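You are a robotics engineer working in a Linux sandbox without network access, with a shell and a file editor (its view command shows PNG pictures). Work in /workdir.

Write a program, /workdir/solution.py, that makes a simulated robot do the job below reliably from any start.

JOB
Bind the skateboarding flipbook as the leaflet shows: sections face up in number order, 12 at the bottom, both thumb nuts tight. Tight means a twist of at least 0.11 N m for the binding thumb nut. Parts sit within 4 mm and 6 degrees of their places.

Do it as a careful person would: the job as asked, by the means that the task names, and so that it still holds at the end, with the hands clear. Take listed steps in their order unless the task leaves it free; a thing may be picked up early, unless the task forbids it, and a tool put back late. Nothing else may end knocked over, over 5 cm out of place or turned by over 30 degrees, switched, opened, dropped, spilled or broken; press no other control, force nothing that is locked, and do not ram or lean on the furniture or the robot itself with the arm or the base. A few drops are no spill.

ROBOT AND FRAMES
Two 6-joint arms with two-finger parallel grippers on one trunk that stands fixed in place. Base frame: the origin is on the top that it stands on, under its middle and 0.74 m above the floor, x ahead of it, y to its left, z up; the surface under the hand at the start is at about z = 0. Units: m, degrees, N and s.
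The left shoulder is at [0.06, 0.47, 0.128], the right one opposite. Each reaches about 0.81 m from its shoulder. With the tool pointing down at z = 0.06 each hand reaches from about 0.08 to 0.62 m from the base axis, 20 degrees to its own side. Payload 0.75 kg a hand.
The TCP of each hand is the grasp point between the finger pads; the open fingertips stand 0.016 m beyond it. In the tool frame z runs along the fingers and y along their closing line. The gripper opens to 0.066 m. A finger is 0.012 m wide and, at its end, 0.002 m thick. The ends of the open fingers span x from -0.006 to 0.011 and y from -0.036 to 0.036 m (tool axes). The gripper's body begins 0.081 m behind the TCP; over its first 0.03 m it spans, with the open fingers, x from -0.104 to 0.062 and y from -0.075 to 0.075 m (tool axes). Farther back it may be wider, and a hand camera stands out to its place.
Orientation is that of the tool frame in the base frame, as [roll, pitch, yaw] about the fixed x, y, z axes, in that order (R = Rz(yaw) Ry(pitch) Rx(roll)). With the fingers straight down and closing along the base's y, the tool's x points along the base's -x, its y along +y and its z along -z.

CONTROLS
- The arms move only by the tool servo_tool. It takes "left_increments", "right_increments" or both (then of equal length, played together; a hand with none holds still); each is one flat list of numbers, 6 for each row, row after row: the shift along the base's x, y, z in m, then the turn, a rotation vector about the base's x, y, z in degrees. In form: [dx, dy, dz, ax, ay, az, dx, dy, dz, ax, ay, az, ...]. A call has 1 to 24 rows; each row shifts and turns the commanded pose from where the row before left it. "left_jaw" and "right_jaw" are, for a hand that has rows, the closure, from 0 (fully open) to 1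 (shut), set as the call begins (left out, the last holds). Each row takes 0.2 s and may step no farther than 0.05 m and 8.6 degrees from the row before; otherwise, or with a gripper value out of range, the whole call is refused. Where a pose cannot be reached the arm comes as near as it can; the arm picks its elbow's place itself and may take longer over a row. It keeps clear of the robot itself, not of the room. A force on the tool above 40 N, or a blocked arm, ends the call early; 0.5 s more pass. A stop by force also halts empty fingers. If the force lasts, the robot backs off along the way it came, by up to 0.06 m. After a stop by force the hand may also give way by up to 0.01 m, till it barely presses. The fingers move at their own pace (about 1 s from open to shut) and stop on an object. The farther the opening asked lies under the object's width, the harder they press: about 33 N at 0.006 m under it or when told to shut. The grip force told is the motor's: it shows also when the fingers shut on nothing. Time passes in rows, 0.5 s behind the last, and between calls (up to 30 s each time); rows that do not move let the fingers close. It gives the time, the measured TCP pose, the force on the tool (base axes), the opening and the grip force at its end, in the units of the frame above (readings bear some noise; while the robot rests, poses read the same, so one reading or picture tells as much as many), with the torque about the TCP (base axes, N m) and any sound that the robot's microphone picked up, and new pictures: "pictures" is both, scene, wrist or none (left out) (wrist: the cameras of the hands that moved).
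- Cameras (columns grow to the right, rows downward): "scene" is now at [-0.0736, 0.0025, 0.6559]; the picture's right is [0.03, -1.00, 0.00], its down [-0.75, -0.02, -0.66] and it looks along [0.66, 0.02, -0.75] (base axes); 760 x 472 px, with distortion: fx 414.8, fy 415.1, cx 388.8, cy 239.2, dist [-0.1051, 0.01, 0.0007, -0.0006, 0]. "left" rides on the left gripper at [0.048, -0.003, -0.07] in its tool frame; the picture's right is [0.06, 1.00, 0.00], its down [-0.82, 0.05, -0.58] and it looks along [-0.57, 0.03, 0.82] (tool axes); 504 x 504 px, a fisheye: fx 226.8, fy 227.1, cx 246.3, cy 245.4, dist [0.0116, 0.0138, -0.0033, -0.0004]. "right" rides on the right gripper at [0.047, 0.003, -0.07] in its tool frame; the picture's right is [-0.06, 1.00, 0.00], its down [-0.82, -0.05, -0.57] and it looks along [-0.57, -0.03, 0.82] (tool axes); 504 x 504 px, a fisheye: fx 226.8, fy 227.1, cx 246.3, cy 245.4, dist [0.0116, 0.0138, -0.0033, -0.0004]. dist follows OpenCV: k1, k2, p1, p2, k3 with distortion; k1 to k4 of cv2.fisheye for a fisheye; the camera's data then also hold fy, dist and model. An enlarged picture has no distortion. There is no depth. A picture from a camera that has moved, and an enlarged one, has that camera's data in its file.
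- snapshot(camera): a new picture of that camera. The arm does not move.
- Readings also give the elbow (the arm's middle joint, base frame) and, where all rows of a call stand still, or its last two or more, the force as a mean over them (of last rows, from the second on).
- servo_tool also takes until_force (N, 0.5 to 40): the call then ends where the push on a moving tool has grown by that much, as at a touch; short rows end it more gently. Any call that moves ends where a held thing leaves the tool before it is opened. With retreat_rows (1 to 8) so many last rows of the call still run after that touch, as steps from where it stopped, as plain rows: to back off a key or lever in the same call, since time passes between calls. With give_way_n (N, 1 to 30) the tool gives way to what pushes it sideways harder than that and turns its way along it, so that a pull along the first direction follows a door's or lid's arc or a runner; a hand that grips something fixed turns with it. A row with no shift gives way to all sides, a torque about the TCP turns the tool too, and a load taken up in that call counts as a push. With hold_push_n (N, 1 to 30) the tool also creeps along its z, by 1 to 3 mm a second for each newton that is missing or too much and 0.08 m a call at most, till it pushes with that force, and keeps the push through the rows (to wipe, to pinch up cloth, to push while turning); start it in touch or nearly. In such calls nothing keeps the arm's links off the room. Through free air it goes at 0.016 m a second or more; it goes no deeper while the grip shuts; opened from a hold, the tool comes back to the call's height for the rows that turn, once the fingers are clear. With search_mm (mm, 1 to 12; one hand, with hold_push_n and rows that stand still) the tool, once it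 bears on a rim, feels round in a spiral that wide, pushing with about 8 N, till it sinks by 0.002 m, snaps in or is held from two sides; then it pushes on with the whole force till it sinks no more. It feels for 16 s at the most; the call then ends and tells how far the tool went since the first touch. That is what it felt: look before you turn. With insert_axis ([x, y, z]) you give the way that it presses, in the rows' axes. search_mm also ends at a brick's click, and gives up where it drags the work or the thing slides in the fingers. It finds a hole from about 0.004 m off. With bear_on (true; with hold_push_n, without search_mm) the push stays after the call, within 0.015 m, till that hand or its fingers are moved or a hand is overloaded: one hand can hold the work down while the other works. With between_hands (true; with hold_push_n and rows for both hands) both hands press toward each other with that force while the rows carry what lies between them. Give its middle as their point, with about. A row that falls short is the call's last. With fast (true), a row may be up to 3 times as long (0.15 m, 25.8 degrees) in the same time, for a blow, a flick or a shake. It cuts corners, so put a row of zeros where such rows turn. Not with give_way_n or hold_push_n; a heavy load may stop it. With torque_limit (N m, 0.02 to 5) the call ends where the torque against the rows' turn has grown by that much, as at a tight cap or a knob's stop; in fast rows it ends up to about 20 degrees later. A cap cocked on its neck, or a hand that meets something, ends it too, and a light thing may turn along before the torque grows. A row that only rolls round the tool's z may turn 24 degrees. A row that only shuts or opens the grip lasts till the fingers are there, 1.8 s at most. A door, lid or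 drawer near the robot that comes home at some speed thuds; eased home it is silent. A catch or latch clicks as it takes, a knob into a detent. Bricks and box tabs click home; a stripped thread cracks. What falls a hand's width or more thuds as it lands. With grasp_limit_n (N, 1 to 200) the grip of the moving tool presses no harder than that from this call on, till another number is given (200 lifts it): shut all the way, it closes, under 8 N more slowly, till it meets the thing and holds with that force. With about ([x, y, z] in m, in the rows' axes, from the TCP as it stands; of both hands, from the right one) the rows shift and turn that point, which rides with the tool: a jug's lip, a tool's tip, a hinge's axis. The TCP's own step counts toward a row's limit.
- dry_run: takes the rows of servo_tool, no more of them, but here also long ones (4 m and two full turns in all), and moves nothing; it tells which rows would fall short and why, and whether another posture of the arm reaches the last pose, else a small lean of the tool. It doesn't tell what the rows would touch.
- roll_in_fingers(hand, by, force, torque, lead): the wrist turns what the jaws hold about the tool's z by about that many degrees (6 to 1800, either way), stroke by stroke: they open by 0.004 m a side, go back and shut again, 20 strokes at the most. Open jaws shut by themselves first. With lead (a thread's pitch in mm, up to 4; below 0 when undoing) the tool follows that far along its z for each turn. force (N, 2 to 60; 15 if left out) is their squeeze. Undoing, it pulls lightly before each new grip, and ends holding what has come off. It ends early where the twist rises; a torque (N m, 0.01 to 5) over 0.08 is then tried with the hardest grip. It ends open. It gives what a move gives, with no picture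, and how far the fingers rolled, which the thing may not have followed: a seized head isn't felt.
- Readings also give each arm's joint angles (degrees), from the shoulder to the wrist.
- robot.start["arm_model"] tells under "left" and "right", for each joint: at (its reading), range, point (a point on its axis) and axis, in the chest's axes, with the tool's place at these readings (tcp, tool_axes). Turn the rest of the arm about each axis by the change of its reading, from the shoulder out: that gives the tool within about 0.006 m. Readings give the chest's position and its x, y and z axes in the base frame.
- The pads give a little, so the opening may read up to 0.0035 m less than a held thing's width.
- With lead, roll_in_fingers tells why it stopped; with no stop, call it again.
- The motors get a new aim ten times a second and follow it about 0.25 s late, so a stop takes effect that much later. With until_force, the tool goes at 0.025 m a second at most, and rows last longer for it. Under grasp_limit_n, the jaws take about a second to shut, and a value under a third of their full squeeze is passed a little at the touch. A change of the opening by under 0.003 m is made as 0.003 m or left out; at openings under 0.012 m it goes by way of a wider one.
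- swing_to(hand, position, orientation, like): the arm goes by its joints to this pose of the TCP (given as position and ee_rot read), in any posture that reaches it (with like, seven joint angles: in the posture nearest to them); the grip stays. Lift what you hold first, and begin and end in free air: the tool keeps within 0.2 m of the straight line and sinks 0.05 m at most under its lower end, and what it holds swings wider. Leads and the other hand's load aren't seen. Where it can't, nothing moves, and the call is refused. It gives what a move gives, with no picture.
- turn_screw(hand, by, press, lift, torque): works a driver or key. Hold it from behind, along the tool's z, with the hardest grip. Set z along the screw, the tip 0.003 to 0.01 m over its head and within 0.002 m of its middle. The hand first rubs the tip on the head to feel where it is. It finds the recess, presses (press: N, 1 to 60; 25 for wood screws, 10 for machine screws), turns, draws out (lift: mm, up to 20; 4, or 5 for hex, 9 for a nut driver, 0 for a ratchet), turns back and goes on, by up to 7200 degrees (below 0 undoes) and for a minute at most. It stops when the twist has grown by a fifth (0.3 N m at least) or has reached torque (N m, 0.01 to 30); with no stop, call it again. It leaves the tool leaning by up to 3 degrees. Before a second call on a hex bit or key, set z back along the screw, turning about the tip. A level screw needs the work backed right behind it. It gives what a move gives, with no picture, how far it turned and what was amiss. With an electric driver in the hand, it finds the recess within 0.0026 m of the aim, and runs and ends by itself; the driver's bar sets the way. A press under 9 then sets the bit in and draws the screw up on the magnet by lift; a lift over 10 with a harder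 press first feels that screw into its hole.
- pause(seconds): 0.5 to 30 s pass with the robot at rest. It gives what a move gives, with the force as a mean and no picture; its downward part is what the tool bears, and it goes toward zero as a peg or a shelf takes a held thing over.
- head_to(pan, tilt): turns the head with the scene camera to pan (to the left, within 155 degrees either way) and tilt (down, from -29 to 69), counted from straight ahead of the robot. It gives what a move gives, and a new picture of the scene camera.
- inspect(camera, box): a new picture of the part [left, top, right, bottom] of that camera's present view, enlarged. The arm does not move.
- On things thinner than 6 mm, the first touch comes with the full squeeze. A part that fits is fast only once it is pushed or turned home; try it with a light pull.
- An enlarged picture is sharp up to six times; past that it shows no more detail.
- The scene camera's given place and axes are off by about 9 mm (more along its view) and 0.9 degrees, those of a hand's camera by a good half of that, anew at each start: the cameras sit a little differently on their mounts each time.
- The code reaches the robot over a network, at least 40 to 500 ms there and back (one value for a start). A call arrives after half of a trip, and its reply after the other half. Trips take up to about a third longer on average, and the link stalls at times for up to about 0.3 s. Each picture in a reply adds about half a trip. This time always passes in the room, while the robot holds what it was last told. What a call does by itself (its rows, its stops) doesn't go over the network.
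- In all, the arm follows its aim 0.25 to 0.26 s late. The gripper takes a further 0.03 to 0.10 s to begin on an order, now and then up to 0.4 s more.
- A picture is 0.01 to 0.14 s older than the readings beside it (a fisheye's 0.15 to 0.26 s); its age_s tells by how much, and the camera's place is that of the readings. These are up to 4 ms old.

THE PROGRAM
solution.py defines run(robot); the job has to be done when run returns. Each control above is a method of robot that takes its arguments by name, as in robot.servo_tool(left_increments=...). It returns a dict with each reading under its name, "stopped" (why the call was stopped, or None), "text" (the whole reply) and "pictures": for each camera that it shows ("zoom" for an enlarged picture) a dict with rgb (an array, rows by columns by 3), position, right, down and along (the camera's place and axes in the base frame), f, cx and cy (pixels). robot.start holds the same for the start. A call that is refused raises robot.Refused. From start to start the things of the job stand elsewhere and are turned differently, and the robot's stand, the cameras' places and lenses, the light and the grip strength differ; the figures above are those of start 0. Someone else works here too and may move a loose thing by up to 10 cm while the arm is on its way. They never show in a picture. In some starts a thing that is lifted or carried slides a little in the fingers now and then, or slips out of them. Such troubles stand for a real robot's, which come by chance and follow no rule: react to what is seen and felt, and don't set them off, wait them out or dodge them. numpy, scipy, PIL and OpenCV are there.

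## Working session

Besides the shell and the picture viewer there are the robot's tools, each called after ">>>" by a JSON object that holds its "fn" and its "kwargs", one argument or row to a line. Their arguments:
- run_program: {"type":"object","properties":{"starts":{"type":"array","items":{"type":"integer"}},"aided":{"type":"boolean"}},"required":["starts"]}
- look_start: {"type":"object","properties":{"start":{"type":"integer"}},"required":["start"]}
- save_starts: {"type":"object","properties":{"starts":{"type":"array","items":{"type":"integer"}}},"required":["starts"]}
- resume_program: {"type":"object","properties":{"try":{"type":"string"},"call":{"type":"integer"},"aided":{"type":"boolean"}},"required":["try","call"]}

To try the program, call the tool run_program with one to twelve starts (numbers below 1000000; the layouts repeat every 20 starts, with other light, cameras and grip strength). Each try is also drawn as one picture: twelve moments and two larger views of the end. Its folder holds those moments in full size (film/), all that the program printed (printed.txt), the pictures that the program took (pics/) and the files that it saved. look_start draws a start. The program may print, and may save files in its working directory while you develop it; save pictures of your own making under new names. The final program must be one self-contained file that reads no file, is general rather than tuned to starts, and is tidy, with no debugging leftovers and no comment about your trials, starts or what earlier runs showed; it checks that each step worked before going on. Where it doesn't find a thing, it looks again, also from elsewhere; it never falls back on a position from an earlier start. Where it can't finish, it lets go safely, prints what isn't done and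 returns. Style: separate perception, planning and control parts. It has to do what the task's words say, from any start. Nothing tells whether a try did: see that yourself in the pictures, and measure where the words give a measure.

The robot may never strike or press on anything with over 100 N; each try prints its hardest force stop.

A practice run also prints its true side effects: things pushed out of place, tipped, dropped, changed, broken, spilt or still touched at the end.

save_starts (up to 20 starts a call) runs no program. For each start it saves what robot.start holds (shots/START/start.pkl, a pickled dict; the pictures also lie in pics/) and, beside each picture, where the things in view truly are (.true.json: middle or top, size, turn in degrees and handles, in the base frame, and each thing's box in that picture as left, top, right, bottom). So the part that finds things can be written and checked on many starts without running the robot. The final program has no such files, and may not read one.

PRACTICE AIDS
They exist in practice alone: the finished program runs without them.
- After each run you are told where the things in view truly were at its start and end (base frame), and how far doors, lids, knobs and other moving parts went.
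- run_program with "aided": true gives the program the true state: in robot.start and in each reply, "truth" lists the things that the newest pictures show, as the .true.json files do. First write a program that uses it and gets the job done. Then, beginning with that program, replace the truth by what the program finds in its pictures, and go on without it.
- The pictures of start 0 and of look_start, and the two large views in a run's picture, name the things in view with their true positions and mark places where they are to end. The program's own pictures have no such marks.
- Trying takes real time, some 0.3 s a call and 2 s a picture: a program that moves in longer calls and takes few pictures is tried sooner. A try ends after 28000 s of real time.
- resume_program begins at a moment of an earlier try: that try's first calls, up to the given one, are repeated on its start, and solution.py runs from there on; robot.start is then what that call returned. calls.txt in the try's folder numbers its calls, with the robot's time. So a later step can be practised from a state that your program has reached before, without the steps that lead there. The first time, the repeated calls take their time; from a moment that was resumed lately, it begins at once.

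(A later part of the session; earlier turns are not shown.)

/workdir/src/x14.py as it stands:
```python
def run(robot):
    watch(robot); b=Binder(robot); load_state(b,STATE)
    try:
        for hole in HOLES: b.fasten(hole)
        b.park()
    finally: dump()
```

```bash
cd /workdir; ls; ls runs; wc -l src/*.py; cat mk.sh mkres.sh; cat x14.py
```

```text
an1.pkl
an1.py
an10.py
an11.py
an2.pkl
an2.py
an3.py
an4.py
an5.pkl
an5.py
an6.py
an7.py
an8.py
an9.py
cam.py
devall.py
digits.pkl
e1.py
e2.py
e3.py
e3lib.py
e4.py
e5.py
gt.py
kin.py
lib0.py
mk.sh
mkres.sh
mos.py
n1.py
n2.py
n3.py
n4.py
n5.py
n6.py
n7.py
old
pics
runs
shots
solution.py
src
start0
t1.py
t2.py
v1.py
v2.py
v3.py
v4.py
v5.py
v6.py
v7.py
v8.py
v9.py
002_start1
003_start0
004_start0
005_start0
006_start0
006_start1
006_start2
007_start1
007_start2
008_start0
008_start8
009_start0
010_start0
010_start3
011_start21
011_start22
011_start27
011_start34
011_start35
011_start36
011_start37
011_start38
012_start0
012_start1
012_start2
012_start3
013_start0
013_start1
013_start2
013_start3
013_start4
013_start5
013_start6
013_start7
014_start7
015_start0
016_start0
017_start0
018_start0
019_start0
020_start0
021_start0
022_start0
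023_start0
024_start0
   123 src/a_geometry.py
    70 src/b_kinematics.py
   259 src/c_control.py
   215 src/d_edges.py
    55 src/dev.py
   169 src/e_survey.py
    97 src/f_close.py
    95 src/g_plan.py
   307 src/h_job.py
     1 src/state.py
    38 src/x1.py
    10 src/x10.py
    20 src/x11.py
    24 src/x12.py
     9 src/x13.py
     6 src/x14.py
    17 src/x2.py
    21 src/x3.py
   101 src/x4.py
    14 src/x5.py
    24 src/x6.py
    29 src/x7.py
    16 src/x8.py
    21 src/x9.py
    19 src/xcommon.py
    54 src/xnut.py
  1814 total
#!/bin/bash
cd /workdir/src && cat a_geometry.py b_kinematics.py c_control.py d_edges.py e_survey.py f_close.py g_plan.py h_job.py dev.py "$@" > ../solution.py
#!/bin/bash
# mkres.sh rundir experiment
cd /workdir; echo "STATE=$(cat runs/$1/state.txt)" > src/state.py; ./mk.sh state.py $2cat: x14.py: No such file or directory
```

```bash
cd /workdir; cat src/a_geometry.py src/b_kinematics.py src/c_control.py
```

```text
import cv2
import numpy as np
from scipy.ndimage import map_coordinates
from scipy.optimize import least_squares, linear_sum_assignment, nnls
from scipy.spatial.transform import Rotation

MM = 0.001
X, Y, Z = np.eye(3)


# ---------------------------------------------------------------- geometry

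def turn(vector):
    """Rotation matrix of a rotation vector in degrees."""
    return cv2.Rodrigues(np.radians(np.asarray(vector, float)))[0]


def turn_vector(matrix):
    return Rotation.from_matrix(matrix).as_rotvec(degrees=True)


def unit(v):
    return v / (np.linalg.norm(v, axis=-1, keepdims=True) + 1e-12)


class Pose:
    """A rigid frame: origin p and axes R (columns)."""

    def __init__(self, p=(0, 0, 0), R=np.eye(3)):
        self.p, self.R = np.array(p, float), np.array(R, float)

    def __matmul__(self, other):
        return Pose(self.p + self.R @ other.p, self.R @ other.R)

    def inverse(self):
        return Pose(-self.p @ self.R, self.R.T)

    def outer(self, points):
        return np.asarray(points) @ self.R.T + self.p

    def inner(self, points):
        return (np.asarray(points) - self.p) @ self.R

    def moved(self, shift, vector=(0, 0, 0)):
        """Shifted, and turned about its own origin, along the outer axes."""
        return Pose(self.p + shift, turn(vector) @ self.R)

    def to(self, other):
        """The shift and the rotation vector that lead to the other pose."""
        return np.r_[other.p - self.p, turn_vector(other.R @ self.R.T)]

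    @property
    def yaw(self):
        return np.degrees(np.arctan2(self.R[1, 0], self.R[0, 0]))


def level(p, yaw=0.0):
    return Pose(p, turn(Z * yaw))


class Camera:
    """A picture with its lens model and its pose (x right, y down, z along)."""

    def __init__(self, picture, pose=None):
        self.rgb = np.asarray(picture["rgb"], np.float32)
        u, _, vt = np.linalg.svd(np.array([picture[k] for k in ("right", "down", "along")], float).T)
        self.given = Pose(picture["position"], u @ vt)
        self.pose = pose or self.given
        self.model = picture.get("model")
        self.dist = np.array(picture.get("dist", np.zeros(5)), float)
        self.f = np.array([picture["f"], picture.get("fy", picture["f"])], float)
        self.c = np.array([picture["cx"], picture["cy"]], float) - (0.5 if self.model else 0.0)

    def project(self, points, pose=None):
        local = (pose or self.pose).inner(points)
        if self.model == "fisheye":
            radius = np.hypot(local[..., 0], local[..., 1]) + 1e-12
            angle = np.arctan2(radius, local[..., 2])
            bent = angle * np.polyval(np.r_[self.dist[::-1], 1], angle ** 2)
            flat = local[..., :2] * (bent / radius)[..., None]
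        else:
            flat = local[..., :2] / np.maximum(local[..., 2:], 1e-6)
            if self.model:
                k1, k2, p1, p2, k3 = self.dist
                x, y = flat[..., 0], flat[..., 1]
                r2 = np.minimum(x * x + y * y, 2.0)
                gain = 1 + r2 * (k1 + r2 * (k2 + r2 * k3))
                flat = np.stack([x * gain + 2 * p1 * x * y + p2 * (r2 + 2 * x * x),
                                 y * gain + p1 * (r2 + 2 * y * y) + 2 * p2 * x * y], -1)
        return flat * self.f + self.c

    def rays(self, pixels):
        pixels = np.asarray(pixels, float)
        matrix = np.array([[self.f[0], 0, self.c[0]], [0, self.f[1], self.c[1]], [0, 0, 1]])
        undistort = cv2.fisheye.undistortPoints if self.model == "fisheye" else cv2.undistortPoints
        flat = undistort(pixels.reshape(-1, 1, 2), matrix, self.dist).reshape(pixels.shape)
        return unit(np.concatenate([flat, np.ones_like(flat[..., :1])], -1)) @ self.pose.R.T

    def on_plane(self, pixels, z):
        rays = self.rays(pixels)
        return self.pose.p + rays * ((z - self.pose.p[2]) / rays[..., 2])[..., None]

    def sees(self, pixels, margin=3):
        size = np.array(self.rgb.shape[1::-1])
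        inside = ((pixels > margin) & (pixels < size - 1 - margin)).all(-1)
        if self.model == "fisheye":
            inside &= np.linalg.norm(pixels - self.c, axis=-1) < 1.06 * self.f[0]
        return inside

    def colours(self, pixels):
        flat = np.asarray(pixels, float).reshape(-1, 2).T[::-1]
        channels = [map_coordinates(self.rgb[..., k], flat, order=1) for k in range(3)]
        return np.stack(channels, -1).reshape(np.shape(pixels)[:-1] + (3,))

    def flatten(self, pose, xs, ys):
        """The plane z = 0 of a pose as a picture: rows follow xs, columns follow ys."""
        grid = np.stack(np.broadcast_arrays(xs[:, None], ys[None], 0.0), -1)
        pixels = self.project(pose.outer(grid))
        seen = self.sees(pixels, 0)
        pixels = pixels.astype(np.float32)
        return cv2.remap(self.rgb, pixels[..., 0], pixels[..., 1], cv2.INTER_LINEAR) * seen[..., None], seen


# ---------------------------------------------------------------- kinematics

JOINT_LOW = np.array([-175, -104, 2, -175, -105, -175.0])
JOINT_HIGH = np.array([175, 70, 178, 175, 126, 175.0])
UPPER_ARM, FOREARM, HAND = np.array([0.05955, 0, 0.3]), 0.3, 0.2
LONGEST_REACH = 0.598


def about(axis, degrees):
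    c, s = np.cos(np.radians(degrees)), np.sin(np.radians(degrees))
    if axis == "y":
        return np.array([[c, 0, s], [0, 1, 0], [-s, 0, c]])
    return np.array([[c, -s, 0], [s, c, 0], [0, 0, 1]])


class Chain:
    """The joints of one arm. With errors of zero it gives the robot's own readings."""

    def __init__(self, side, errors=np.zeros(11)):
        self.side, self.errors = side, np.array(errors, float)
        self.sign = 1 if side == "right" else -1
        self.offsets = self.errors[:6]
        self.shoulder = np.array([0.06, -0.47 * self.sign, 0.128]) + self.errors[6:9] * MM
        self.stand = turn([*self.errors[9:11], 0])

    def frames(self, q):
        q, s = q + self.offsets, self.sign
        swung = self.stand @ about("z", s * q[0])
        upper = swung @ about("y", q[1])
        fore = upper @ about("y", q[2])
        rolled = fore @ about("z", s * q[3])
        bent = rolled @ about("y", q[4])
        elbow = self.shoulder + upper @ UPPER_ARM
        wrist = elbow + fore[:, 2] * FOREARM
        tool = Pose(wrist + bent[:, 2] * HAND, bent @ about("z", s * q[5]))
        axes = np.array([s * swung[:, 2], swung[:, 1], upper[:, 1], s * fore[:, 2], rolled[:, 1], s * bent[:, 2]])
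        return tool, axes, np.array([self.shoulder, self.shoulder, elbow, wrist, wrist, wrist])

    def tool(self, q):
        return self.frames(q)[0]

    def jacobian(self, q):
        tool, axes, points = self.frames(q)
        return np.vstack([np.radians(np.cross(axes, tool.p - points).T), axes.T])

    def reach(self, pose):
        return np.linalg.norm(pose.p - pose.R[:, 2] * HAND - self.shoulder)

    def joints(self, pose):
        """The elbow-up joint angles for a tool pose; out of reach, the arm points at it."""
        s = self.sign
        wrist = self.stand.T @ (pose.p - pose.R[:, 2] * HAND - self.shoulder)
        span, upper = min(np.linalg.norm(wrist), LONGEST_REACH + 4 * MM), np.linalg.norm(UPPER_ARM)
        crook = np.degrees(np.arctan2(UPPER_ARM[0], UPPER_ARM[2]))
        swing = np.degrees(np.arctan2(wrist[1], wrist[0]))
        at_shoulder, at_elbow = np.degrees(np.arccos(np.clip(
            [(upper ** 2 + span ** 2 - FOREARM ** 2) / (2 * upper * span),
             (span ** 2 - upper ** 2 - FOREARM ** 2) / (2 * upper * FOREARM)], -1, 1)))
        lift = np.degrees(np.arctan2(np.hypot(*wrist[:2]), wrist[2])) - at_shoulder - crook
        bend = at_elbow + crook
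        rest = (self.stand @ about("z", swing) @ about("y", lift + bend)).T @ pose.R
        roll, pitch, spin = Rotation.from_matrix(rest).as_euler("ZYZ", degrees=True)
        return np.array([s * swing, lift, bend, s * roll, pitch, s * spin]) - self.offsets

    def margin(self, pose):
        """Degrees left to the nearest joint limit; below zero the pose is out of reach."""
        q = self.joints(pose)
        return min((q - JOINT_LOW).min(), (JOINT_HIGH - q).min(), (LONGEST_REACH - self.reach(pose)) / MM)


# ---------------------------------------------------------------- control

FRICTION = np.array([0.15, 1.0, 0.3, 0.2, 0.3, 0.2])  # degrees by which a joint trails its aim
SAG = np.array([0, -0.7, -0.65, 0, 0.2, 0])  # degrees by which the aim has to lead against gravity
RUN_UP = np.array([1.0, 3.5, 2.0, 1.5, -2.5, 1.5])  # joint travel of an approach from above
RUN_UP_PROFILE = (0.6, 1, 0.5, 0.15, 0, 0)
ONWARD = np.sign(RUN_UP)
STOP_SHORT = np.array([0.35, 0.9, 0.8, 0.4, -1.2, 0.6])
CARE = np.array([0.15 * MM, 0.15 * MM, 0.6 * MM, 0.6, 0.4, 0.3])  # misses that count alike
SHOULDER, SPIN = np.eye(6)[[1, 5]]
TIPS = Pose(np.array([3.5, 0, 14.3]) * MM)
FULL_OPENING = 66 * MM


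def near(miss, within):
    return (np.linalg.norm(miss[:2]) < within and abs(miss[2]) < 2.5 * within
            and np.abs(miss[3:5]).max() < 1.5 and abs(miss[5]) < 0.8)


class Hand:
    """One arm with its gripper and camera. Poses are true ones, by the calibrated chain."""

    def __init__(self, robot, side):
        self.robot, self.side = robot, side
        self.nominal, self.chain = Chain(side), Chain(side)
        self.take(robot.start)
        self.aim, self.aim_known = self.q + SAG, False
        self.sags = [(self.q, SAG)]
        self.lens = self.told_mount = self.mount = None

    def take(self, reply):
        self.reply = reply
        angles = reply[self.side + "_ee_rot"]
        self.reading = Pose(reply[self.side + "_position"], Rotation.from_euler("xyz", angles, degrees=True).as_matrix())
        self.q = self.nominal.joints(self.reading)
        self.opening = reply[self.side + "_grip_width"]
        return reply

    @property
    def pose(self):
        return self.chain.tool(self.q)

    def play(self, aims, opening=None, **options):
        """Runs through joint aims, one row each. Returns whether it was stopped on the way."""
        rows, last = [], self.nominal.tool(self.aim)
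        for aim in aims:
            pose = self.nominal.tool(aim)
            step = last.to(pose)
            parts = int(max(np.linalg.norm(step[:3]) / 0.048, np.linalg.norm(step[3:]) / 8.4)) + 1
            rows += [step / parts] * parts
            last = pose
        if opening is not None:
            options[self.side + "_jaw"] = float(np.clip(1 - opening / FULL_OPENING, 0, 1))
        for first in range(0, len(rows), 24):
            options[self.side + "_increments"] = np.ravel(rows[first:first + 24]).tolist()
            if self.take(self.robot.servo_tool(**options))["stopped"]:
                break
        self.aim = np.array(aims[-1])
        if self.reply["stopped"] or np.abs(self.aim - self.q).max() > 7:
            log("HALT", self.side, self.aim - self.q, [l for l in self.reply["text"].split("\n") if "short" in l or "stop" in l])
            self.aim, self.aim_known = self.q + self.sag(self.q), False
            return True
        return False

    def regain_aim(self):
        """Sets the robot's commanded pose outright, where it isn't known. Only for free air."""
        if self.aim_known:
            return
        aim = np.clip(self.q + self.sag(self.q), JOINT_LOW + 1, JOINT_HIGH - 1)
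        told = self.nominal.tool(aim)
        angles = Rotation.from_matrix(told.R).as_euler("xyz", degrees=True)
        try:
            self.take(self.robot.swing_to(hand=self.side, position=told.p.tolist(), orientation=angles.tolist(),
                                          like=np.insert(aim, 2, 0).tolist()))
            self.aim, self.aim_known = aim, not self.reply["stopped"]
        except self.robot.Refused as error:
            log("REFUSED", error)

    def hold(self, rows=1, opening=None, **options):
        return self.play([self.aim] * rows, opening, **options)

    def sag(self, q):
        """How far the aim has to lead a joint against gravity, from the nearest known posture."""
        return min(reversed(self.sags), key=lambda known: np.abs(known[0] - q)[:3].sum())[1]

    def line(self, start, pose, step):
        """Joint angles along the straight tool path from given joint angles to a pose."""
        first = self.chain.tool(start)
        way = first.to(pose)
        spin = self.chain.joints(pose)[5] - start[5]
        count = int(max(np.linalg.norm(way[:3]), np.linalg.norm(way[3:]) / 180, abs(spin) / 180) / step) + 1
        return [np.r_[self.chain.joints(first.moved(*np.split(way * share, 2)))[:5], start[5] + spin * share]
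                for share in np.arange(1, count + 1) / count]

    def travel(self, *poses, step=0.04, rest=1, **options):
        """Moves through free air along straight lines, good to a few millimetres."""
        path = [self.q]
        for pose in poses:
            path += self.line(path[-1], pose, step)
        leads = FRICTION * np.clip(np.diff(path, axis=0) / 0.3, -1, 1)
        aims = [q + self.sag(q) + lead for q, lead in zip(path, [0.7 * leads[0], *leads])]
        return self.play(aims + aims[-1:] * rest, **options)

    def can_reach(self, poses):
        """Whether the robot would let the tool go through these poses."""
        told = [self.nominal.tool(q) for q in [self.aim] + [self.chain.joints(pose) for pose in poses]]
        rows = np.ravel([a.to(b) for a, b in zip(told, told[1:])]).tolist()
        return "fall short" not in self.robot.dry_run(**{self.side + "_increments": rows})["text"]

    def approach(self, pose):
        """Backs off upward and comes back to just short of the pose, each joint from its usual side."""
        goal = self.chain.joints(pose) - STOP_SHORT
        aim = goal + self.sag(goal) + FRICTION * ONWARD
        stopped = self.play([aim - RUN_UP * share for share in RUN_UP_PROFILE])
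        self.sags.append((self.q, self.aim - self.q - FRICTION * ONWARD))
        return stopped

    def miss(self, pose):
        """What is left to go to a tool pose: shift of the finger tips, and turn."""
        return (self.pose @ TIPS).to(pose @ TIPS)

    def onward_step(self, pose):
        """The joint step toward a pose that reverses no joint, and what it leaves to go."""
        jacobian = self.chain.jacobian(self.q)
        jacobian[:3] += np.radians(np.cross(jacobian[3:].T, self.pose.R @ TIPS.p)).T
        miss = self.miss(pose)
        size = nnls(jacobian * ONWARD / CARE[:, None], miss / CARE)[0]
        return size * ONWARD, miss - jacobian @ (size * ONWARD)

    def creep(self, pose, share=1.0, **options):
        """Goes on toward a near pose without crossing any joint's friction band."""
        step = self.onward_step(pose)[0] * share
        count = int(np.linalg.norm(self.miss(pose)[:3]) / (3 * MM)) + 1
        return self.play([self.aim + step * min(k / count, 1) for k in range(1, count + 2)], **options)

    def sink(self, pose, push=5 * MM, **options):
        """Creeps down to a pose; where something bears the tool, it leads by at most so much."""
        lead = 0.0
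        for _ in range(5):
            gap = -self.miss(pose)[2]
            if gap < 0.6 * MM or lead > push or self.creep(pose, **options):
                break
            lead = max(0.0, lead - self.miss(pose)[2])
        return -self.miss(pose)[2]

    def settle(self, pose, within=0.5 * MM):
        """Brings the finger tips to rest on a pose, from above and ready to go on down."""
        for _ in range(4):
            if self.approach(pose):
                return False
            for step in range(7):
                miss, left = self.miss(pose), self.onward_step(pose)[1]
                if near(miss, within):
                    return True
                if not near(left, within * 0.8):
                    break
                if self.creep(pose, 0.85):
                    return False
        return near(self.miss(pose), 2 * within)

    def spin(self, degrees):
        """Turns the last joint alone, clockwise as seen from behind the tool."""
        count = int(abs(degrees) / 8.3) + 1
        return self.play([self.aim + SPIN * self.chain.sign * degrees * k / count for k in range(1, count + 1)])

    @property
    def twist(self):
        """The torque read against such a turn."""
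        return -self.reading.R[:, 2] @ self.reply[self.side + "_ft_torque"]

    def camera(self, picture):
        camera = Camera(picture)
        camera.q = self.nominal.joints(camera.given @ self.told_mount.inverse())
        camera.tool = self.chain.tool(camera.q)
        camera.pose = camera.tool @ self.mount
        camera.opening = self.opening
        return camera

    def look(self):
        if self.told_mount is None:
            self.hold(2, pictures="wrist")
            picture = self.reply["pictures"][self.side]
            self.lens = Camera(picture)
            self.told_mount = self.mount = self.reading.inverse() @ self.lens.given
            return self.camera(picture)
        return self.camera(self.robot.snapshot(camera=self.side)["pictures"][self.side])

    def look_closely(self, point, half=120):
        """An enlarged picture round a point, of twice so many of the camera's pixels across."""
        middle = np.clip(self.lens.project(point, self.pose @ self.mount), half, len(self.lens.rgb) - half)
        reply = self.robot.inspect(camera=self.side, box=np.r_[middle - half, middle + half].tolist())
        return self.camera(reply["pictures"]["zoom"])


PRESS = np.array([0, 0.7, 0.4, 0, 0, 0])  # joint leads that bear straight down with some newtons
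STROKE = 240
NUT_OPENING = 28 * MM
TIGHT_TWIST, AIMED_TWIST, SEATED_TWIST = 0.11, 0.145, 0.06  # beyond the twist of free running


class NutDriver:
    """Turns a nut down its post, stroke by stroke, with an upright hand that bears on it."""

    def __init__(self, hand):
        self.hand, self.free_twists, self.twist, self.seated = hand, [], 0.0, False
        self.base = self.lead = None

    def arrive(self):
        """Notes the aim with which the hand has sunk round the nut, and eases the shoulder."""
        hand = self.hand
        self.base, self.lead = hand.aim.copy(), np.clip((hand.aim - hand.q - hand.sag(hand.q))[1], 0.5, 1.3)
        self.bear(-1)

    def bear(self, share, **options):
        """From easy (-1) over ready to follow down (0) to pressing (1)."""
        hand = self.hand
        aim = np.r_[self.base[:5], hand.aim[5]]
        aim[1] = hand.q[1] + hand.sag(hand.q)[1] + self.lead
        return hand.play([aim + share * (PRESS if share > 0 else 0.8 * self.lead * SHOULDER)] * 2, **options)

    def turn(self):
        """Turns the gripped nut for one stroke or till it is tight. Returns the tool's places on the way."""
        hand, turned, twists, places = self.hand, 0, [], []
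        while turned < STROKE:
            step = 5 if self.seated else 20
            if hand.spin(step):
                break
            turned += step
            places.append(hand.pose.p)
            idle = np.median(self.free_twists) if len(self.free_twists) > 4 else 0.04
            twists.append(hand.twist - idle)
            if not self.seated:
                self.free_twists.append(hand.twist)
                self.seated, twists = twists[-1] > SEATED_TWIST, []
            elif len(twists) > 2:
                now = np.mean(twists[-3:])
                self.twist, self.seated = max(self.twist, now), now > 0.6 * SEATED_TWIST
                if now > AIMED_TWIST or len(twists) > 16:
                    break
        log("  turned", turned, np.round(twists, 2), np.round(self.free_twists[-12:], 2))
        return places

    def stroke(self, centre):
        """Grips, turns, lets go and winds back; the wrist is trimmed toward the post's axis."""
        hand, start = self.hand, self.hand.aim[5]
        hand.hold(2, opening=0, grasp_limit_n=200)
        gripped = abs(hand.opening - 2 * NUT_RADIUS + 2 * MM) < 3 * MM
        places = self.turn() if gripped and not self.bear(1) else []
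        if hand.aim_known:
            self.bear(0)
        hand.hold(2, opening=NUT_OPENING)
        if not (places and hand.aim_known):
            return False
        miss = (centre - np.mean(places, 0))[:2]
        log("  miss", miss / MM, np.ptp(places, axis=0) / MM, hand.reply[hand.side + "_contact_force"])
        self.base[3:5] += 0.6 * np.linalg.solve(hand.chain.jacobian(hand.q)[:2, 3:5], miss)
        return not (self.bear(-1) or self.twist > AIMED_TWIST or hand.spin((start - hand.aim[5]) * hand.chain.sign))
```

```bash
cd /workdir; cat src/d_edges.py src/e_survey.py
```

```text
# ---------------------------------------------------------------- perception: outlines

FINGER_TIP = np.array([[8.6, 0.1, 14.6], [-1.5, -0.2, 13.9]]) * MM  # its corners, y from the pad's plane
FINGER_BACK, FINGER_FRONT = np.array([0.34, 1, -1.93]), np.array([-0.368, 0.104, -1])
HOLE_PITCH, HOLE_RADIUS, PART_WIDTH = 37 * MM, 3 * MM, 56 * MM
HOLES = np.array([-X, X]) * HOLE_PITCH / 2


def circle_edges(centre, radius, angles):
    normals = np.stack([np.cos(angles), np.sin(angles), 0 * angles], -1)
    return np.stack([centre + normals * radius, np.cross(Z, normals), normals], 1)


def arc(way, first, last, count):
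    """Angles in radians, between so many degrees from a direction."""
    return np.arctan2(way[1], way[0]) + np.radians(np.linspace(first, last, count))


class Shape:
    """A flat part. Its frame lies on its top face between the holes, y toward the spine."""

    def __init__(self, length, thickness, spine, grip_depth, colour, tint):
        self.length, self.thickness, self.spine, self.grip_depth = np.array([length, thickness, spine, grip_depth]) * MM
        self.colour = colour
        self.tint = np.array(tint, float)  # the colour channel mix in which it outshines the mat
        self.middle = Y * (self.spine - self.length / 2)

    def outline(self, eye, step=3 * MM):
        """Points, tangents and outward normals of the silhouette seen from a point of its frame."""
        edges = []
        for normal in (X, -X, Y, -Y):
            half, extent = (PART_WIDTH / 2, self.length / 2)[::1 if normal[0] else -1]
            centre, tangent = self.middle + normal * half, np.cross(Z, normal)
            if (eye - centre) @ normal > 0:
                centre = centre - Z * self.thickness
            for along in np.linspace(2 * MM - extent, extent - 2 * MM, int(2 * extent / step) + 2):
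                edges.append([centre + tangent * along, tangent, normal])
        return np.array(edges)

    def rims(self, eye):
        """The same for the silhouettes of the two holes."""
        edges = np.vstack([circle_edges(hole, HOLE_RADIUS, np.linspace(0, 2 * np.pi, 16, endpoint=False)) for hole in HOLES])
        edges[:, 2] *= -1
        edges[((eye - edges[:, 0]) * edges[:, 2]).sum(1) > 0, 0, 2] -= self.thickness
        return edges


SECTION = Shape(104, 2.5, 10, 6.5, "white", (1, 0, 0))
COVER = Shape(104, 2, 10, 5.5, "brown", (1.3, -1.3, 0))
BAR = Shape(18, 4, 9, 5, "black", (1, -1.5, 0.5))


def finger_corners(opening, sign):
    flip = np.array([1, sign, 1])
    near, far = (FINGER_TIP + Y * opening / 2) * flip
    return near, far, FINGER_BACK * flip, FINGER_FRONT * flip


def finger_outline(opening):
    edges = []
    for sign in (-1, 1):
        near, far, back, front = finger_corners(opening, sign)
        for start, way, length, normal in ((near, back, 22, Z), (near, far - near, 9, -sign * Y), (far, front, 22, -sign * Y)):
            first = 4 if way is back else 1
            edges += [[start + unit(way) * s * MM, unit(way), normal] for s in np.linspace(first, length, 14)]
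    return np.array(edges)


def hidden_by_gripper(camera, points, margin=0.015):
    """Which points a hand's camera sees behind its fingers or the gripper's body."""
    if not hasattr(camera, "tool"):
        return np.zeros(np.shape(points)[:-1], bool)
    eye = camera.tool.inner(camera.pose.p)
    rays = unit(camera.tool.inner(points) - eye)
    hidden = rays[..., 2] < 0.3
    for sign in (-1, 1):
        near, far, back, front = finger_corners(camera.opening, sign)
        inside = near + (unit(back) + unit(front)) * 10 * MM - eye
        planes = unit(np.cross([near - eye, near - eye, far - eye], [back, far - near, front]))
        planes *= np.sign(planes @ inside)[:, None]
        hidden |= (rays @ planes.T > -margin).all(-1)
    return hidden


def find_steps(camera, pixels, normals, tint, reach):
    """Where, along each outward normal, the tinted picture falls most steeply, and by how much."""
    along = np.arange(-reach - 1, reach + 1.01, 0.25)
    profiles = camera.colours(pixels[:, None] + normals[:, None] * along[None, :, None])
    falls, logs = profiles[:, :-8] - profiles[:, 8:], np.log(profiles + 20)
    ratios = logs[:, :-8] - logs[:, 8:]
    if tint is None:
        falls, ratios = np.linalg.norm(falls, axis=-1) / 1.5, np.linalg.norm(ratios, axis=-1)
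    else:
        falls, ratios = falls @ tint, ratios @ tint
    along = along[4:-4]
    falls = falls * (np.abs(along - along[ratios.argmax(1)][:, None]) < 2)
    height = falls.max(1)
    weight = np.clip(falls - 0.5 * height[:, None], 0, None)
    return (weight * along).sum(1) / (weight.sum(1) + 1e-9), height


def fit_outline(camera, pose, edges, tint, spread, reaches, least=15, masked=True, halo=0.0, within=1.0):
    """Moves a pose, within a prior spread (mm, degrees; its own axes), till its edges lie on the picture's.

    All edges may seem shifted outward alike, by about halo pixels.
    Returns the pose and the share of the visible edge points that agree with it."""
    start, spread, x = pose, np.array(spread, float), np.zeros(7)
    agreed = 0.0
    for reach in reaches:
        points = pose.outer(edges[:, 0])
        pixels = camera.project(points)
        tangents = unit(camera.project(pose.outer(edges[:, 0] + edges[:, 1] * 0.2 * MM)) - pixels)
        normals = tangents[:, ::-1] * [1, -1]
        outward = camera.project(pose.outer(edges[:, 0] + edges[:, 2] * 0.2 * MM)) - pixels
        normals *= np.sign((normals * outward).sum(1))[:, None]
        seen = camera.sees(pixels, reach + 2)
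        if masked:
            seen &= ~hidden_by_gripper(camera, points)
        offsets, heights = find_steps(camera, pixels, normals, tint, reach)
        use = seen & (heights > least)
        if use.sum() < 10:
            return pose, 0.0
        found = (pixels + normals * offsets[:, None])[use]
        scale = max(0.4 * within, reach / 6)

        def moved(x):
            return start @ Pose(x[:3] * spread[:3] * MM, turn(x[3:6] * spread[3:]))

        def misses(x):
            return ((camera.project(moved(x).outer(edges[use, 0])) - found) * normals[use]).sum(1) + x[6] * halo

        def cost(x):
            miss = misses(x) / scale
            return np.r_[np.sign(miss) * np.sqrt(np.log1p(miss ** 2)), x]

        x = least_squares(cost, x, diff_step=None, max_nfev=25, xtol=1e-4, ftol=1e-4).x
        pose = moved(x)
        agreed = (np.abs(misses(x)) < within).sum() / seen.sum()
    return pose, agreed


def search_outline(camera, pose, edges, turns, shifts, gap=0.5 * MM):
    """Among these turns and shifts of a pose, the one whose edges meet the most contrast."""
    logs = np.log(cv2.GaussianBlur(camera.rgb, (0, 0), 1.0) + 20)
    best = (-1, pose)
    for vector in turns:
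        turned = pose @ Pose(R=turn(vector))
        sides = [turned.outer(edges[:, 0] + edges[:, 2] * side) + (shifts @ pose.R.T)[:, None] for side in (-gap, gap)]
        inner, outer = (np.float32(camera.project(points)) for points in sides)
        inside, outside = (cv2.remap(logs, p[..., 0], p[..., 1], cv2.INTER_LINEAR, borderMode=cv2.BORDER_REPLICATE)
                           for p in (inner, outer))
        contrast = np.abs(inside - outside).max(-1)
        scores = (camera.sees(inner) * contrast / (contrast + 0.08)).mean(1)
        if scores.max() > best[0]:
            best = scores.max(), turned.moved(pose.R @ shifts[scores.argmax()])
    return best[1]


def grid(xs, ys, zs):
    return np.stack(np.meshgrid(xs, ys, zs), -1).reshape(-1, 3).astype(float)


def around(reach, step):
    return np.arange(-(reach // step), reach // step + 1) * step


def locate_camera(camera, sections):
    """The true pose of a hand's camera from the sections on the mat, or None."""
    pivot, edges = Pose(camera.pose.p), []
    for pose in sections:
        way = camera.pose.p - pose.outer(SECTION.middle)
        if way[2] > 0.5 * np.linalg.norm(way):
            own = SECTION.outline(pose.inner(camera.pose.p), 6 * MM)
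            edges.append(np.stack([pivot.inner(pose.outer(own[:, 0])), own[:, 1] @ pose.R.T, own[:, 2] @ pose.R.T], 1))
    if len(edges) < 3:
        return None
    fitted, agreed = fit_outline(camera, pivot, np.vstack(edges), SECTION.tint, [15] * 3 + [4] * 3, (24, 16, 10, 6, 3, 3), 35)
    log("  camera", len(edges), round(agreed, 2))
    return pivot @ fitted.inverse() @ camera.pose if agreed > 0.55 else None


def locate_fingers(camera):
    """The camera's mount in the tool frame from the silhouettes of the fingers, and how well they fit."""
    edges = finger_outline(camera.opening)
    shade = np.log(cv2.GaussianBlur(camera.rgb[..., 1], (0, 0), 1.5) + 10)
    shifts = np.stack(np.meshgrid(*[np.arange(-16, 16.1, 1.0) * MM] * 3), -1).reshape(-1, 1, 3)

    def shades(step):
        pixels = camera.project(camera.tool.outer(edges[::3, 0] + edges[::3, 2] * step + shifts))
        return map_coordinates(shade, np.moveaxis(pixels, -1, 0)[::-1], order=0, mode="nearest")

    contrast = np.minimum(shades(1.2 * MM) - shades(-1.2 * MM), 0.8).mean(1)
    guess = camera.tool @ Pose(shifts[contrast.argmax(), 0])
    fitted, agreed = fit_outline(camera, guess, edges, np.array([0, -1.0, 0]), [3] * 3 + [0.6] * 3, (8, 4, 3), 12, False)
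    return fitted.inverse() @ camera.pose, agreed


def fit_arm(hand, sightings, mount):
    """Joint offsets, stand and camera mount that explain the camera's true poses."""
    spread = np.array([3] * 6 + [15] * 3 + [0.7] * 2 + [0.3] * 3 + [0.5] * 3)

    def model(x):
        x = x * spread
        return Chain(hand.side, x[:11]), TIPS.moved(x[11:14] * MM, x[14:]) @ TIPS.inverse() @ mount

    def misses(x):
        chain, mounted = model(x)
        errors = [(chain.tool(q) @ mounted).to(pose) for q, pose in sightings]
        return np.r_[np.ravel(np.array(errors) / ([0.6 * MM] * 3 + [0.15] * 3)), x]

    result = least_squares(misses, np.zeros(len(spread)), loss="soft_l1", f_scale=2.0)
    log("  arm", result.x * spread, "rms", np.sqrt(np.mean(result.fun[:-len(spread)] ** 2)))
    return model(result.x)


# ---------------------------------------------------------------- perception: finding things

MAT_TOP, PAD_TOP = 9 * MM, 17 * MM  # the parts are laid out on low pads on the mat
MAT_COLOUR = np.array([95.0, 130, 115])
DIGIT_STROKES = {  # pen strokes of the printed digits in mm: right, down
    "0": [[0, 3, -2, 4.5, -2.7, 8.2, -2, 12, 0, 13.4, 2, 12, 2.7, 8.2, 2, 4.5, 0, 3]],
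    "1": [[-2.3, 6.9, 1.4, 3, 1.4, 13.4]],
    "2": [[-2.5, 4, 0, 2.9, 2, 4, 2.1, 6.5, -3, 13.1, 3, 13.1]],
    "3": [[-2.6, 4.1, 0, 2.9, 2.1, 4.2, 1.8, 6.9, -0.6, 7.8, 2.2, 8.5, 2.7, 11.2, 0.2, 13.2, -2.6, 12]],
    "4": [[-1.2, 3, -2, 9.5, 1.8, 9.5], [1.9, 6.5, 1.9, 13.4]],
    "5": [[2.4, 3.4, -2.2, 3, -2.2, 7.2, 0.9, 7, 2.8, 9.4, 2, 12.2, 0, 13.2, -2.6, 11.9]],
    "6": [[0.9, 3, -1.4, 6.5, -2.2, 10.6, -1.5, 12.8, 0.2, 13.4, 2.2, 11.5, 1.8, 9, 0, 8.2, -2, 9]],
    "7": [[-3.5, 3, 1.4, 4, 0.9, 13.5], [-1.8, 7.2, 3.4, 7.2]],
    "8": [[0, 3, -2.4, 4.5, -1.8, 6.8, 2, 9.5, 2.2, 12.2, 0, 13.5, -2.4, 12, -2, 9.5, 1.8, 6.8, 2.2, 4.5, 0, 3]],
    "9": [[1.8, 7.4, -0.5, 8.2, -2.2, 6.4, -1.8, 3.8, 0.5, 3, 1.9, 3.9, 1.9, 13.5]],
}
NUMBERS = range(1, 13)


def disc(diameter):
    return cv2.getStructuringElement(cv2.MORPH_ELLIPSE, (int(diameter) | 1,) * 2)


def blobs(mask, speck, gap):
    """Outlines of a mask's patches, with gaps and specks under these sizes in pixels removed."""
    mask = cv2.morphologyEx(mask.astype(np.uint8), cv2.MORPH_CLOSE, disc(gap))
    outlines = cv2.findContours(mask, cv2.RETR_EXTERNAL, cv2.CHAIN_APPROX_NONE)[0]
    cv2.drawContours(mask, outlines, -1, 1, cv2.FILLED)
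    mask = cv2.morphologyEx(mask, cv2.MORPH_OPEN, disc(speck))
    return cv2.findContours(mask, cv2.RETR_EXTERNAL, cv2.CHAIN_APPROX_NONE)[0]


class TopView:
    """A picture laid flat on a level plane, one pixel to a millimetre, and sorted by colour."""

    def __init__(self, camera, centre, half):
        self.camera, self.corner = camera, np.array(centre, float) - [*half, 0]
        xs, ys = (np.arange(0, 2 * h, MM) for h in half)
        rgb, seen = camera.flatten(level(self.corner), xs, ys)
        seen &= ~hidden_by_gripper(camera, self.corner + np.stack(np.broadcast_arrays(xs[:, None], ys, 0.0), -1))
        red, green, blue = np.moveaxis(cv2.GaussianBlur(rgb, (0, 0), 0.8) + 4, -1, 0)
        mat = seen & (green > 1.14 * red) & (green > 40)
        self.on_mat = np.zeros(mat.shape, np.uint8)
        wide = cv2.morphologyEx(mat.astype(np.uint8), cv2.MORPH_OPEN, disc(9)) > 0
        if wide.sum() > 500:
            border = cv2.boxPoints(cv2.minAreaRect(np.argwhere(wide)[:, ::-1].astype(np.int32)))
            cv2.fillConvexPoly(self.on_mat, np.int32(border), 1)
            gain = MAT_COLOUR / np.median(np.stack([red, green, blue], -1)[wide], 0)
            red, green, blue = red * gain[0], green * gain[1], blue * gain[2]
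        other = seen & ~mat & (self.on_mat > 0)
        warmth, yellowness = (red - blue) / (red + blue), (green - blue) / (green + blue)
        self.masks = {
            "white": other & (warmth < 0.1) & (green > 135),
            "brown": other & (warmth > 0.13) & (yellowness < 0.3) & (red > 1.08 * green),
            "black": other & (np.abs(warmth) < 0.11) & (green < 95),
            "brass": other & (yellowness > 0.24) & (red < 1.33 * green),
        }

    def place(self, pixel):
        return self.corner + np.array([pixel[1], pixel[0], 0]) * MM

    def rectangles(self, colour, speck=9):
        """Middle, yaw of the long side from the base's y, length and width of each patch."""
        found = []
        for outline in blobs(self.masks[colour], speck, 3):
            middle, (across, down), angle = cv2.minAreaRect(outline)
            yaw = -angle if across > down else 90 - angle
            found.append((self.place(middle), (yaw + 90) % 180 - 90, max(across, down) * MM, min(across, down) * MM))
        return found

    def parts(self, shape):
        """Rough poses of the patches that have a part's colour and size."""
        size = np.sort([shape.length, PART_WIDTH])[::-1]
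        found = []
        for middle, yaw, *sides in self.rectangles(shape.colour):
            if (np.abs(sides - size) < 0.14 * size + 5 * MM).all():
                yaw = yaw if shape.length > PART_WIDTH else yaw % 180 - 90
                found.append(level(middle, yaw) @ Pose(-shape.middle))
        return found

    def nuts(self):
        found = []
        for outline in blobs(self.masks["brass"], 11, 5):
            middle, radius = cv2.minEnclosingCircle(outline)
            if 6 < radius < 17:
                found.append(self.place(middle))
        return found

    def jig(self):
        """The jig's middle and yaw, or None."""
        for middle, yaw, length, width in self.rectangles("brown", 25):
            if 108 * MM < length < 140 * MM and 68 * MM < width < 100 * MM:
                return level(middle, yaw)
        return None


def spine_ahead(camera, pose, shape):
    """The pose of an outline, turned round if its holes show at the other end."""
    other = pose @ level(2 * shape.middle, 180)

    def holes(pose):
        ring = np.array([X, Y, -X, -Y])
        inner, outer = (camera.colours(camera.project(pose.outer(HOLES[:, None] + ring * radius))) @ shape.tint
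                        for radius in (1 * MM, 6 * MM))
        return np.median(outer - inner)

    return other if shape is not BAR and holes(other) > holes(pose) else pose


def number_template(number):
    picture = np.zeros((128, 160), np.float32)
    digits = str(number)
    for place, digit in enumerate(digits):
        for stroke in DIGIT_STROKES[digit]:
            points = np.reshape(stroke, (-1, 2)) + [10 + 6.4 * (place - (len(digits) - 1) / 2), 0]
            cv2.polylines(picture, [np.int32(points * 8)], False, 1.0, 11)
    return cv2.GaussianBlur(cv2.resize(picture, None, fx=0.25, fy=0.25, interpolation=cv2.INTER_AREA), (0, 0), 0.7)[2:]


def read_number(camera, pose):
    """How well the print on a section matches each of the numbers."""
    rgb, _ = camera.flatten(pose, np.arange(28, 10, -0.5) * MM, np.arange(-73, -97, -0.5) * MM)
    shade = rgb[..., 0] / (np.percentile(rgb[:, :40, 0], 75) + 1)
    ink = np.float32(np.clip(0.95 - shade, 0, None))
    ink[:3], ink[:, 40:] = 0, 0
    return np.array([cv2.matchTemplate(ink, number_template(n), cv2.TM_CCOEFF_NORMED).max() for n in NUMBERS])


class Head:
    """The scene camera, which looks over the whole mat."""

    SEEMING_TOP = PAD_TOP - 2 * MM  # their shaded sides make the sections seem smaller, and so lower

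    def __init__(self, robot):
        self.robot, self.correction, self.wide = robot, Pose(), None

    def camera(self, picture):
        camera = Camera(picture)
        camera.pose = self.correction @ camera.given
        return camera

    def overview(self, pan=0, tilt=55):
        self.wide = self.camera(self.robot.head_to(pan=pan, tilt=tilt)["pictures"]["scene"])
        return TopView(self.wide, [0.38, 0, PAD_TOP + 3 * MM], (0.3, 0.56))

    def look_closely(self, point):
        half = np.array([1, 0.62]) * max(63, self.wide.f[0] * 0.085 / np.linalg.norm(point - self.wide.pose.p))
        middle = np.clip(self.wide.project(point), half, self.wide.rgb.shape[1::-1] - half)
        box = np.r_[middle - half, middle + half].tolist()
        return self.camera(self.robot.inspect(camera="scene", box=box)["pictures"]["zoom"])

    @staticmethod
    def measure(camera, pose, shape, height_spread):
        edges = shape.outline(pose.inner(camera.pose.p))
        pose, agreed = fit_outline(camera, pose, edges, shape.tint, [15, 15, height_spread, 0.02, 0.02, 3], (20, 12, 6, 3, 3), 15)
        return spine_ahead(camera, level(pose.p, pose.yaw), shape), agreed

    def straighten(self, cameras, poses):
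        """Corrects the camera's height and tilt so that these sections come to lie on their pads."""
        points = np.array([self.measure(c, p, SECTION, 15)[0].outer(SECTION.middle) for c, p in zip(cameras, poses)])
        middle = points.mean(0)
        terms = np.c_[np.ones(len(points)), points[:, :2] - middle[:2]]
        height, rise_x, rise_y = least_squares(lambda x: (terms @ x - points[:, 2]) / MM, [middle[2], 0, 0], loss="soft_l1").x
        plane = Pose([*middle[:2], height], turn(np.degrees([rise_y, -rise_x, 0])))
        change = Pose([*middle[:2], self.SEEMING_TOP]) @ plane.inverse()
        self.correction = change @ self.correction
        for camera in cameras + [self.wide]:
            camera.pose = self.correction @ camera.given
        return TopView(self.wide, [0.38, 0, PAD_TOP + 3 * MM], (0.3, 0.56))
```

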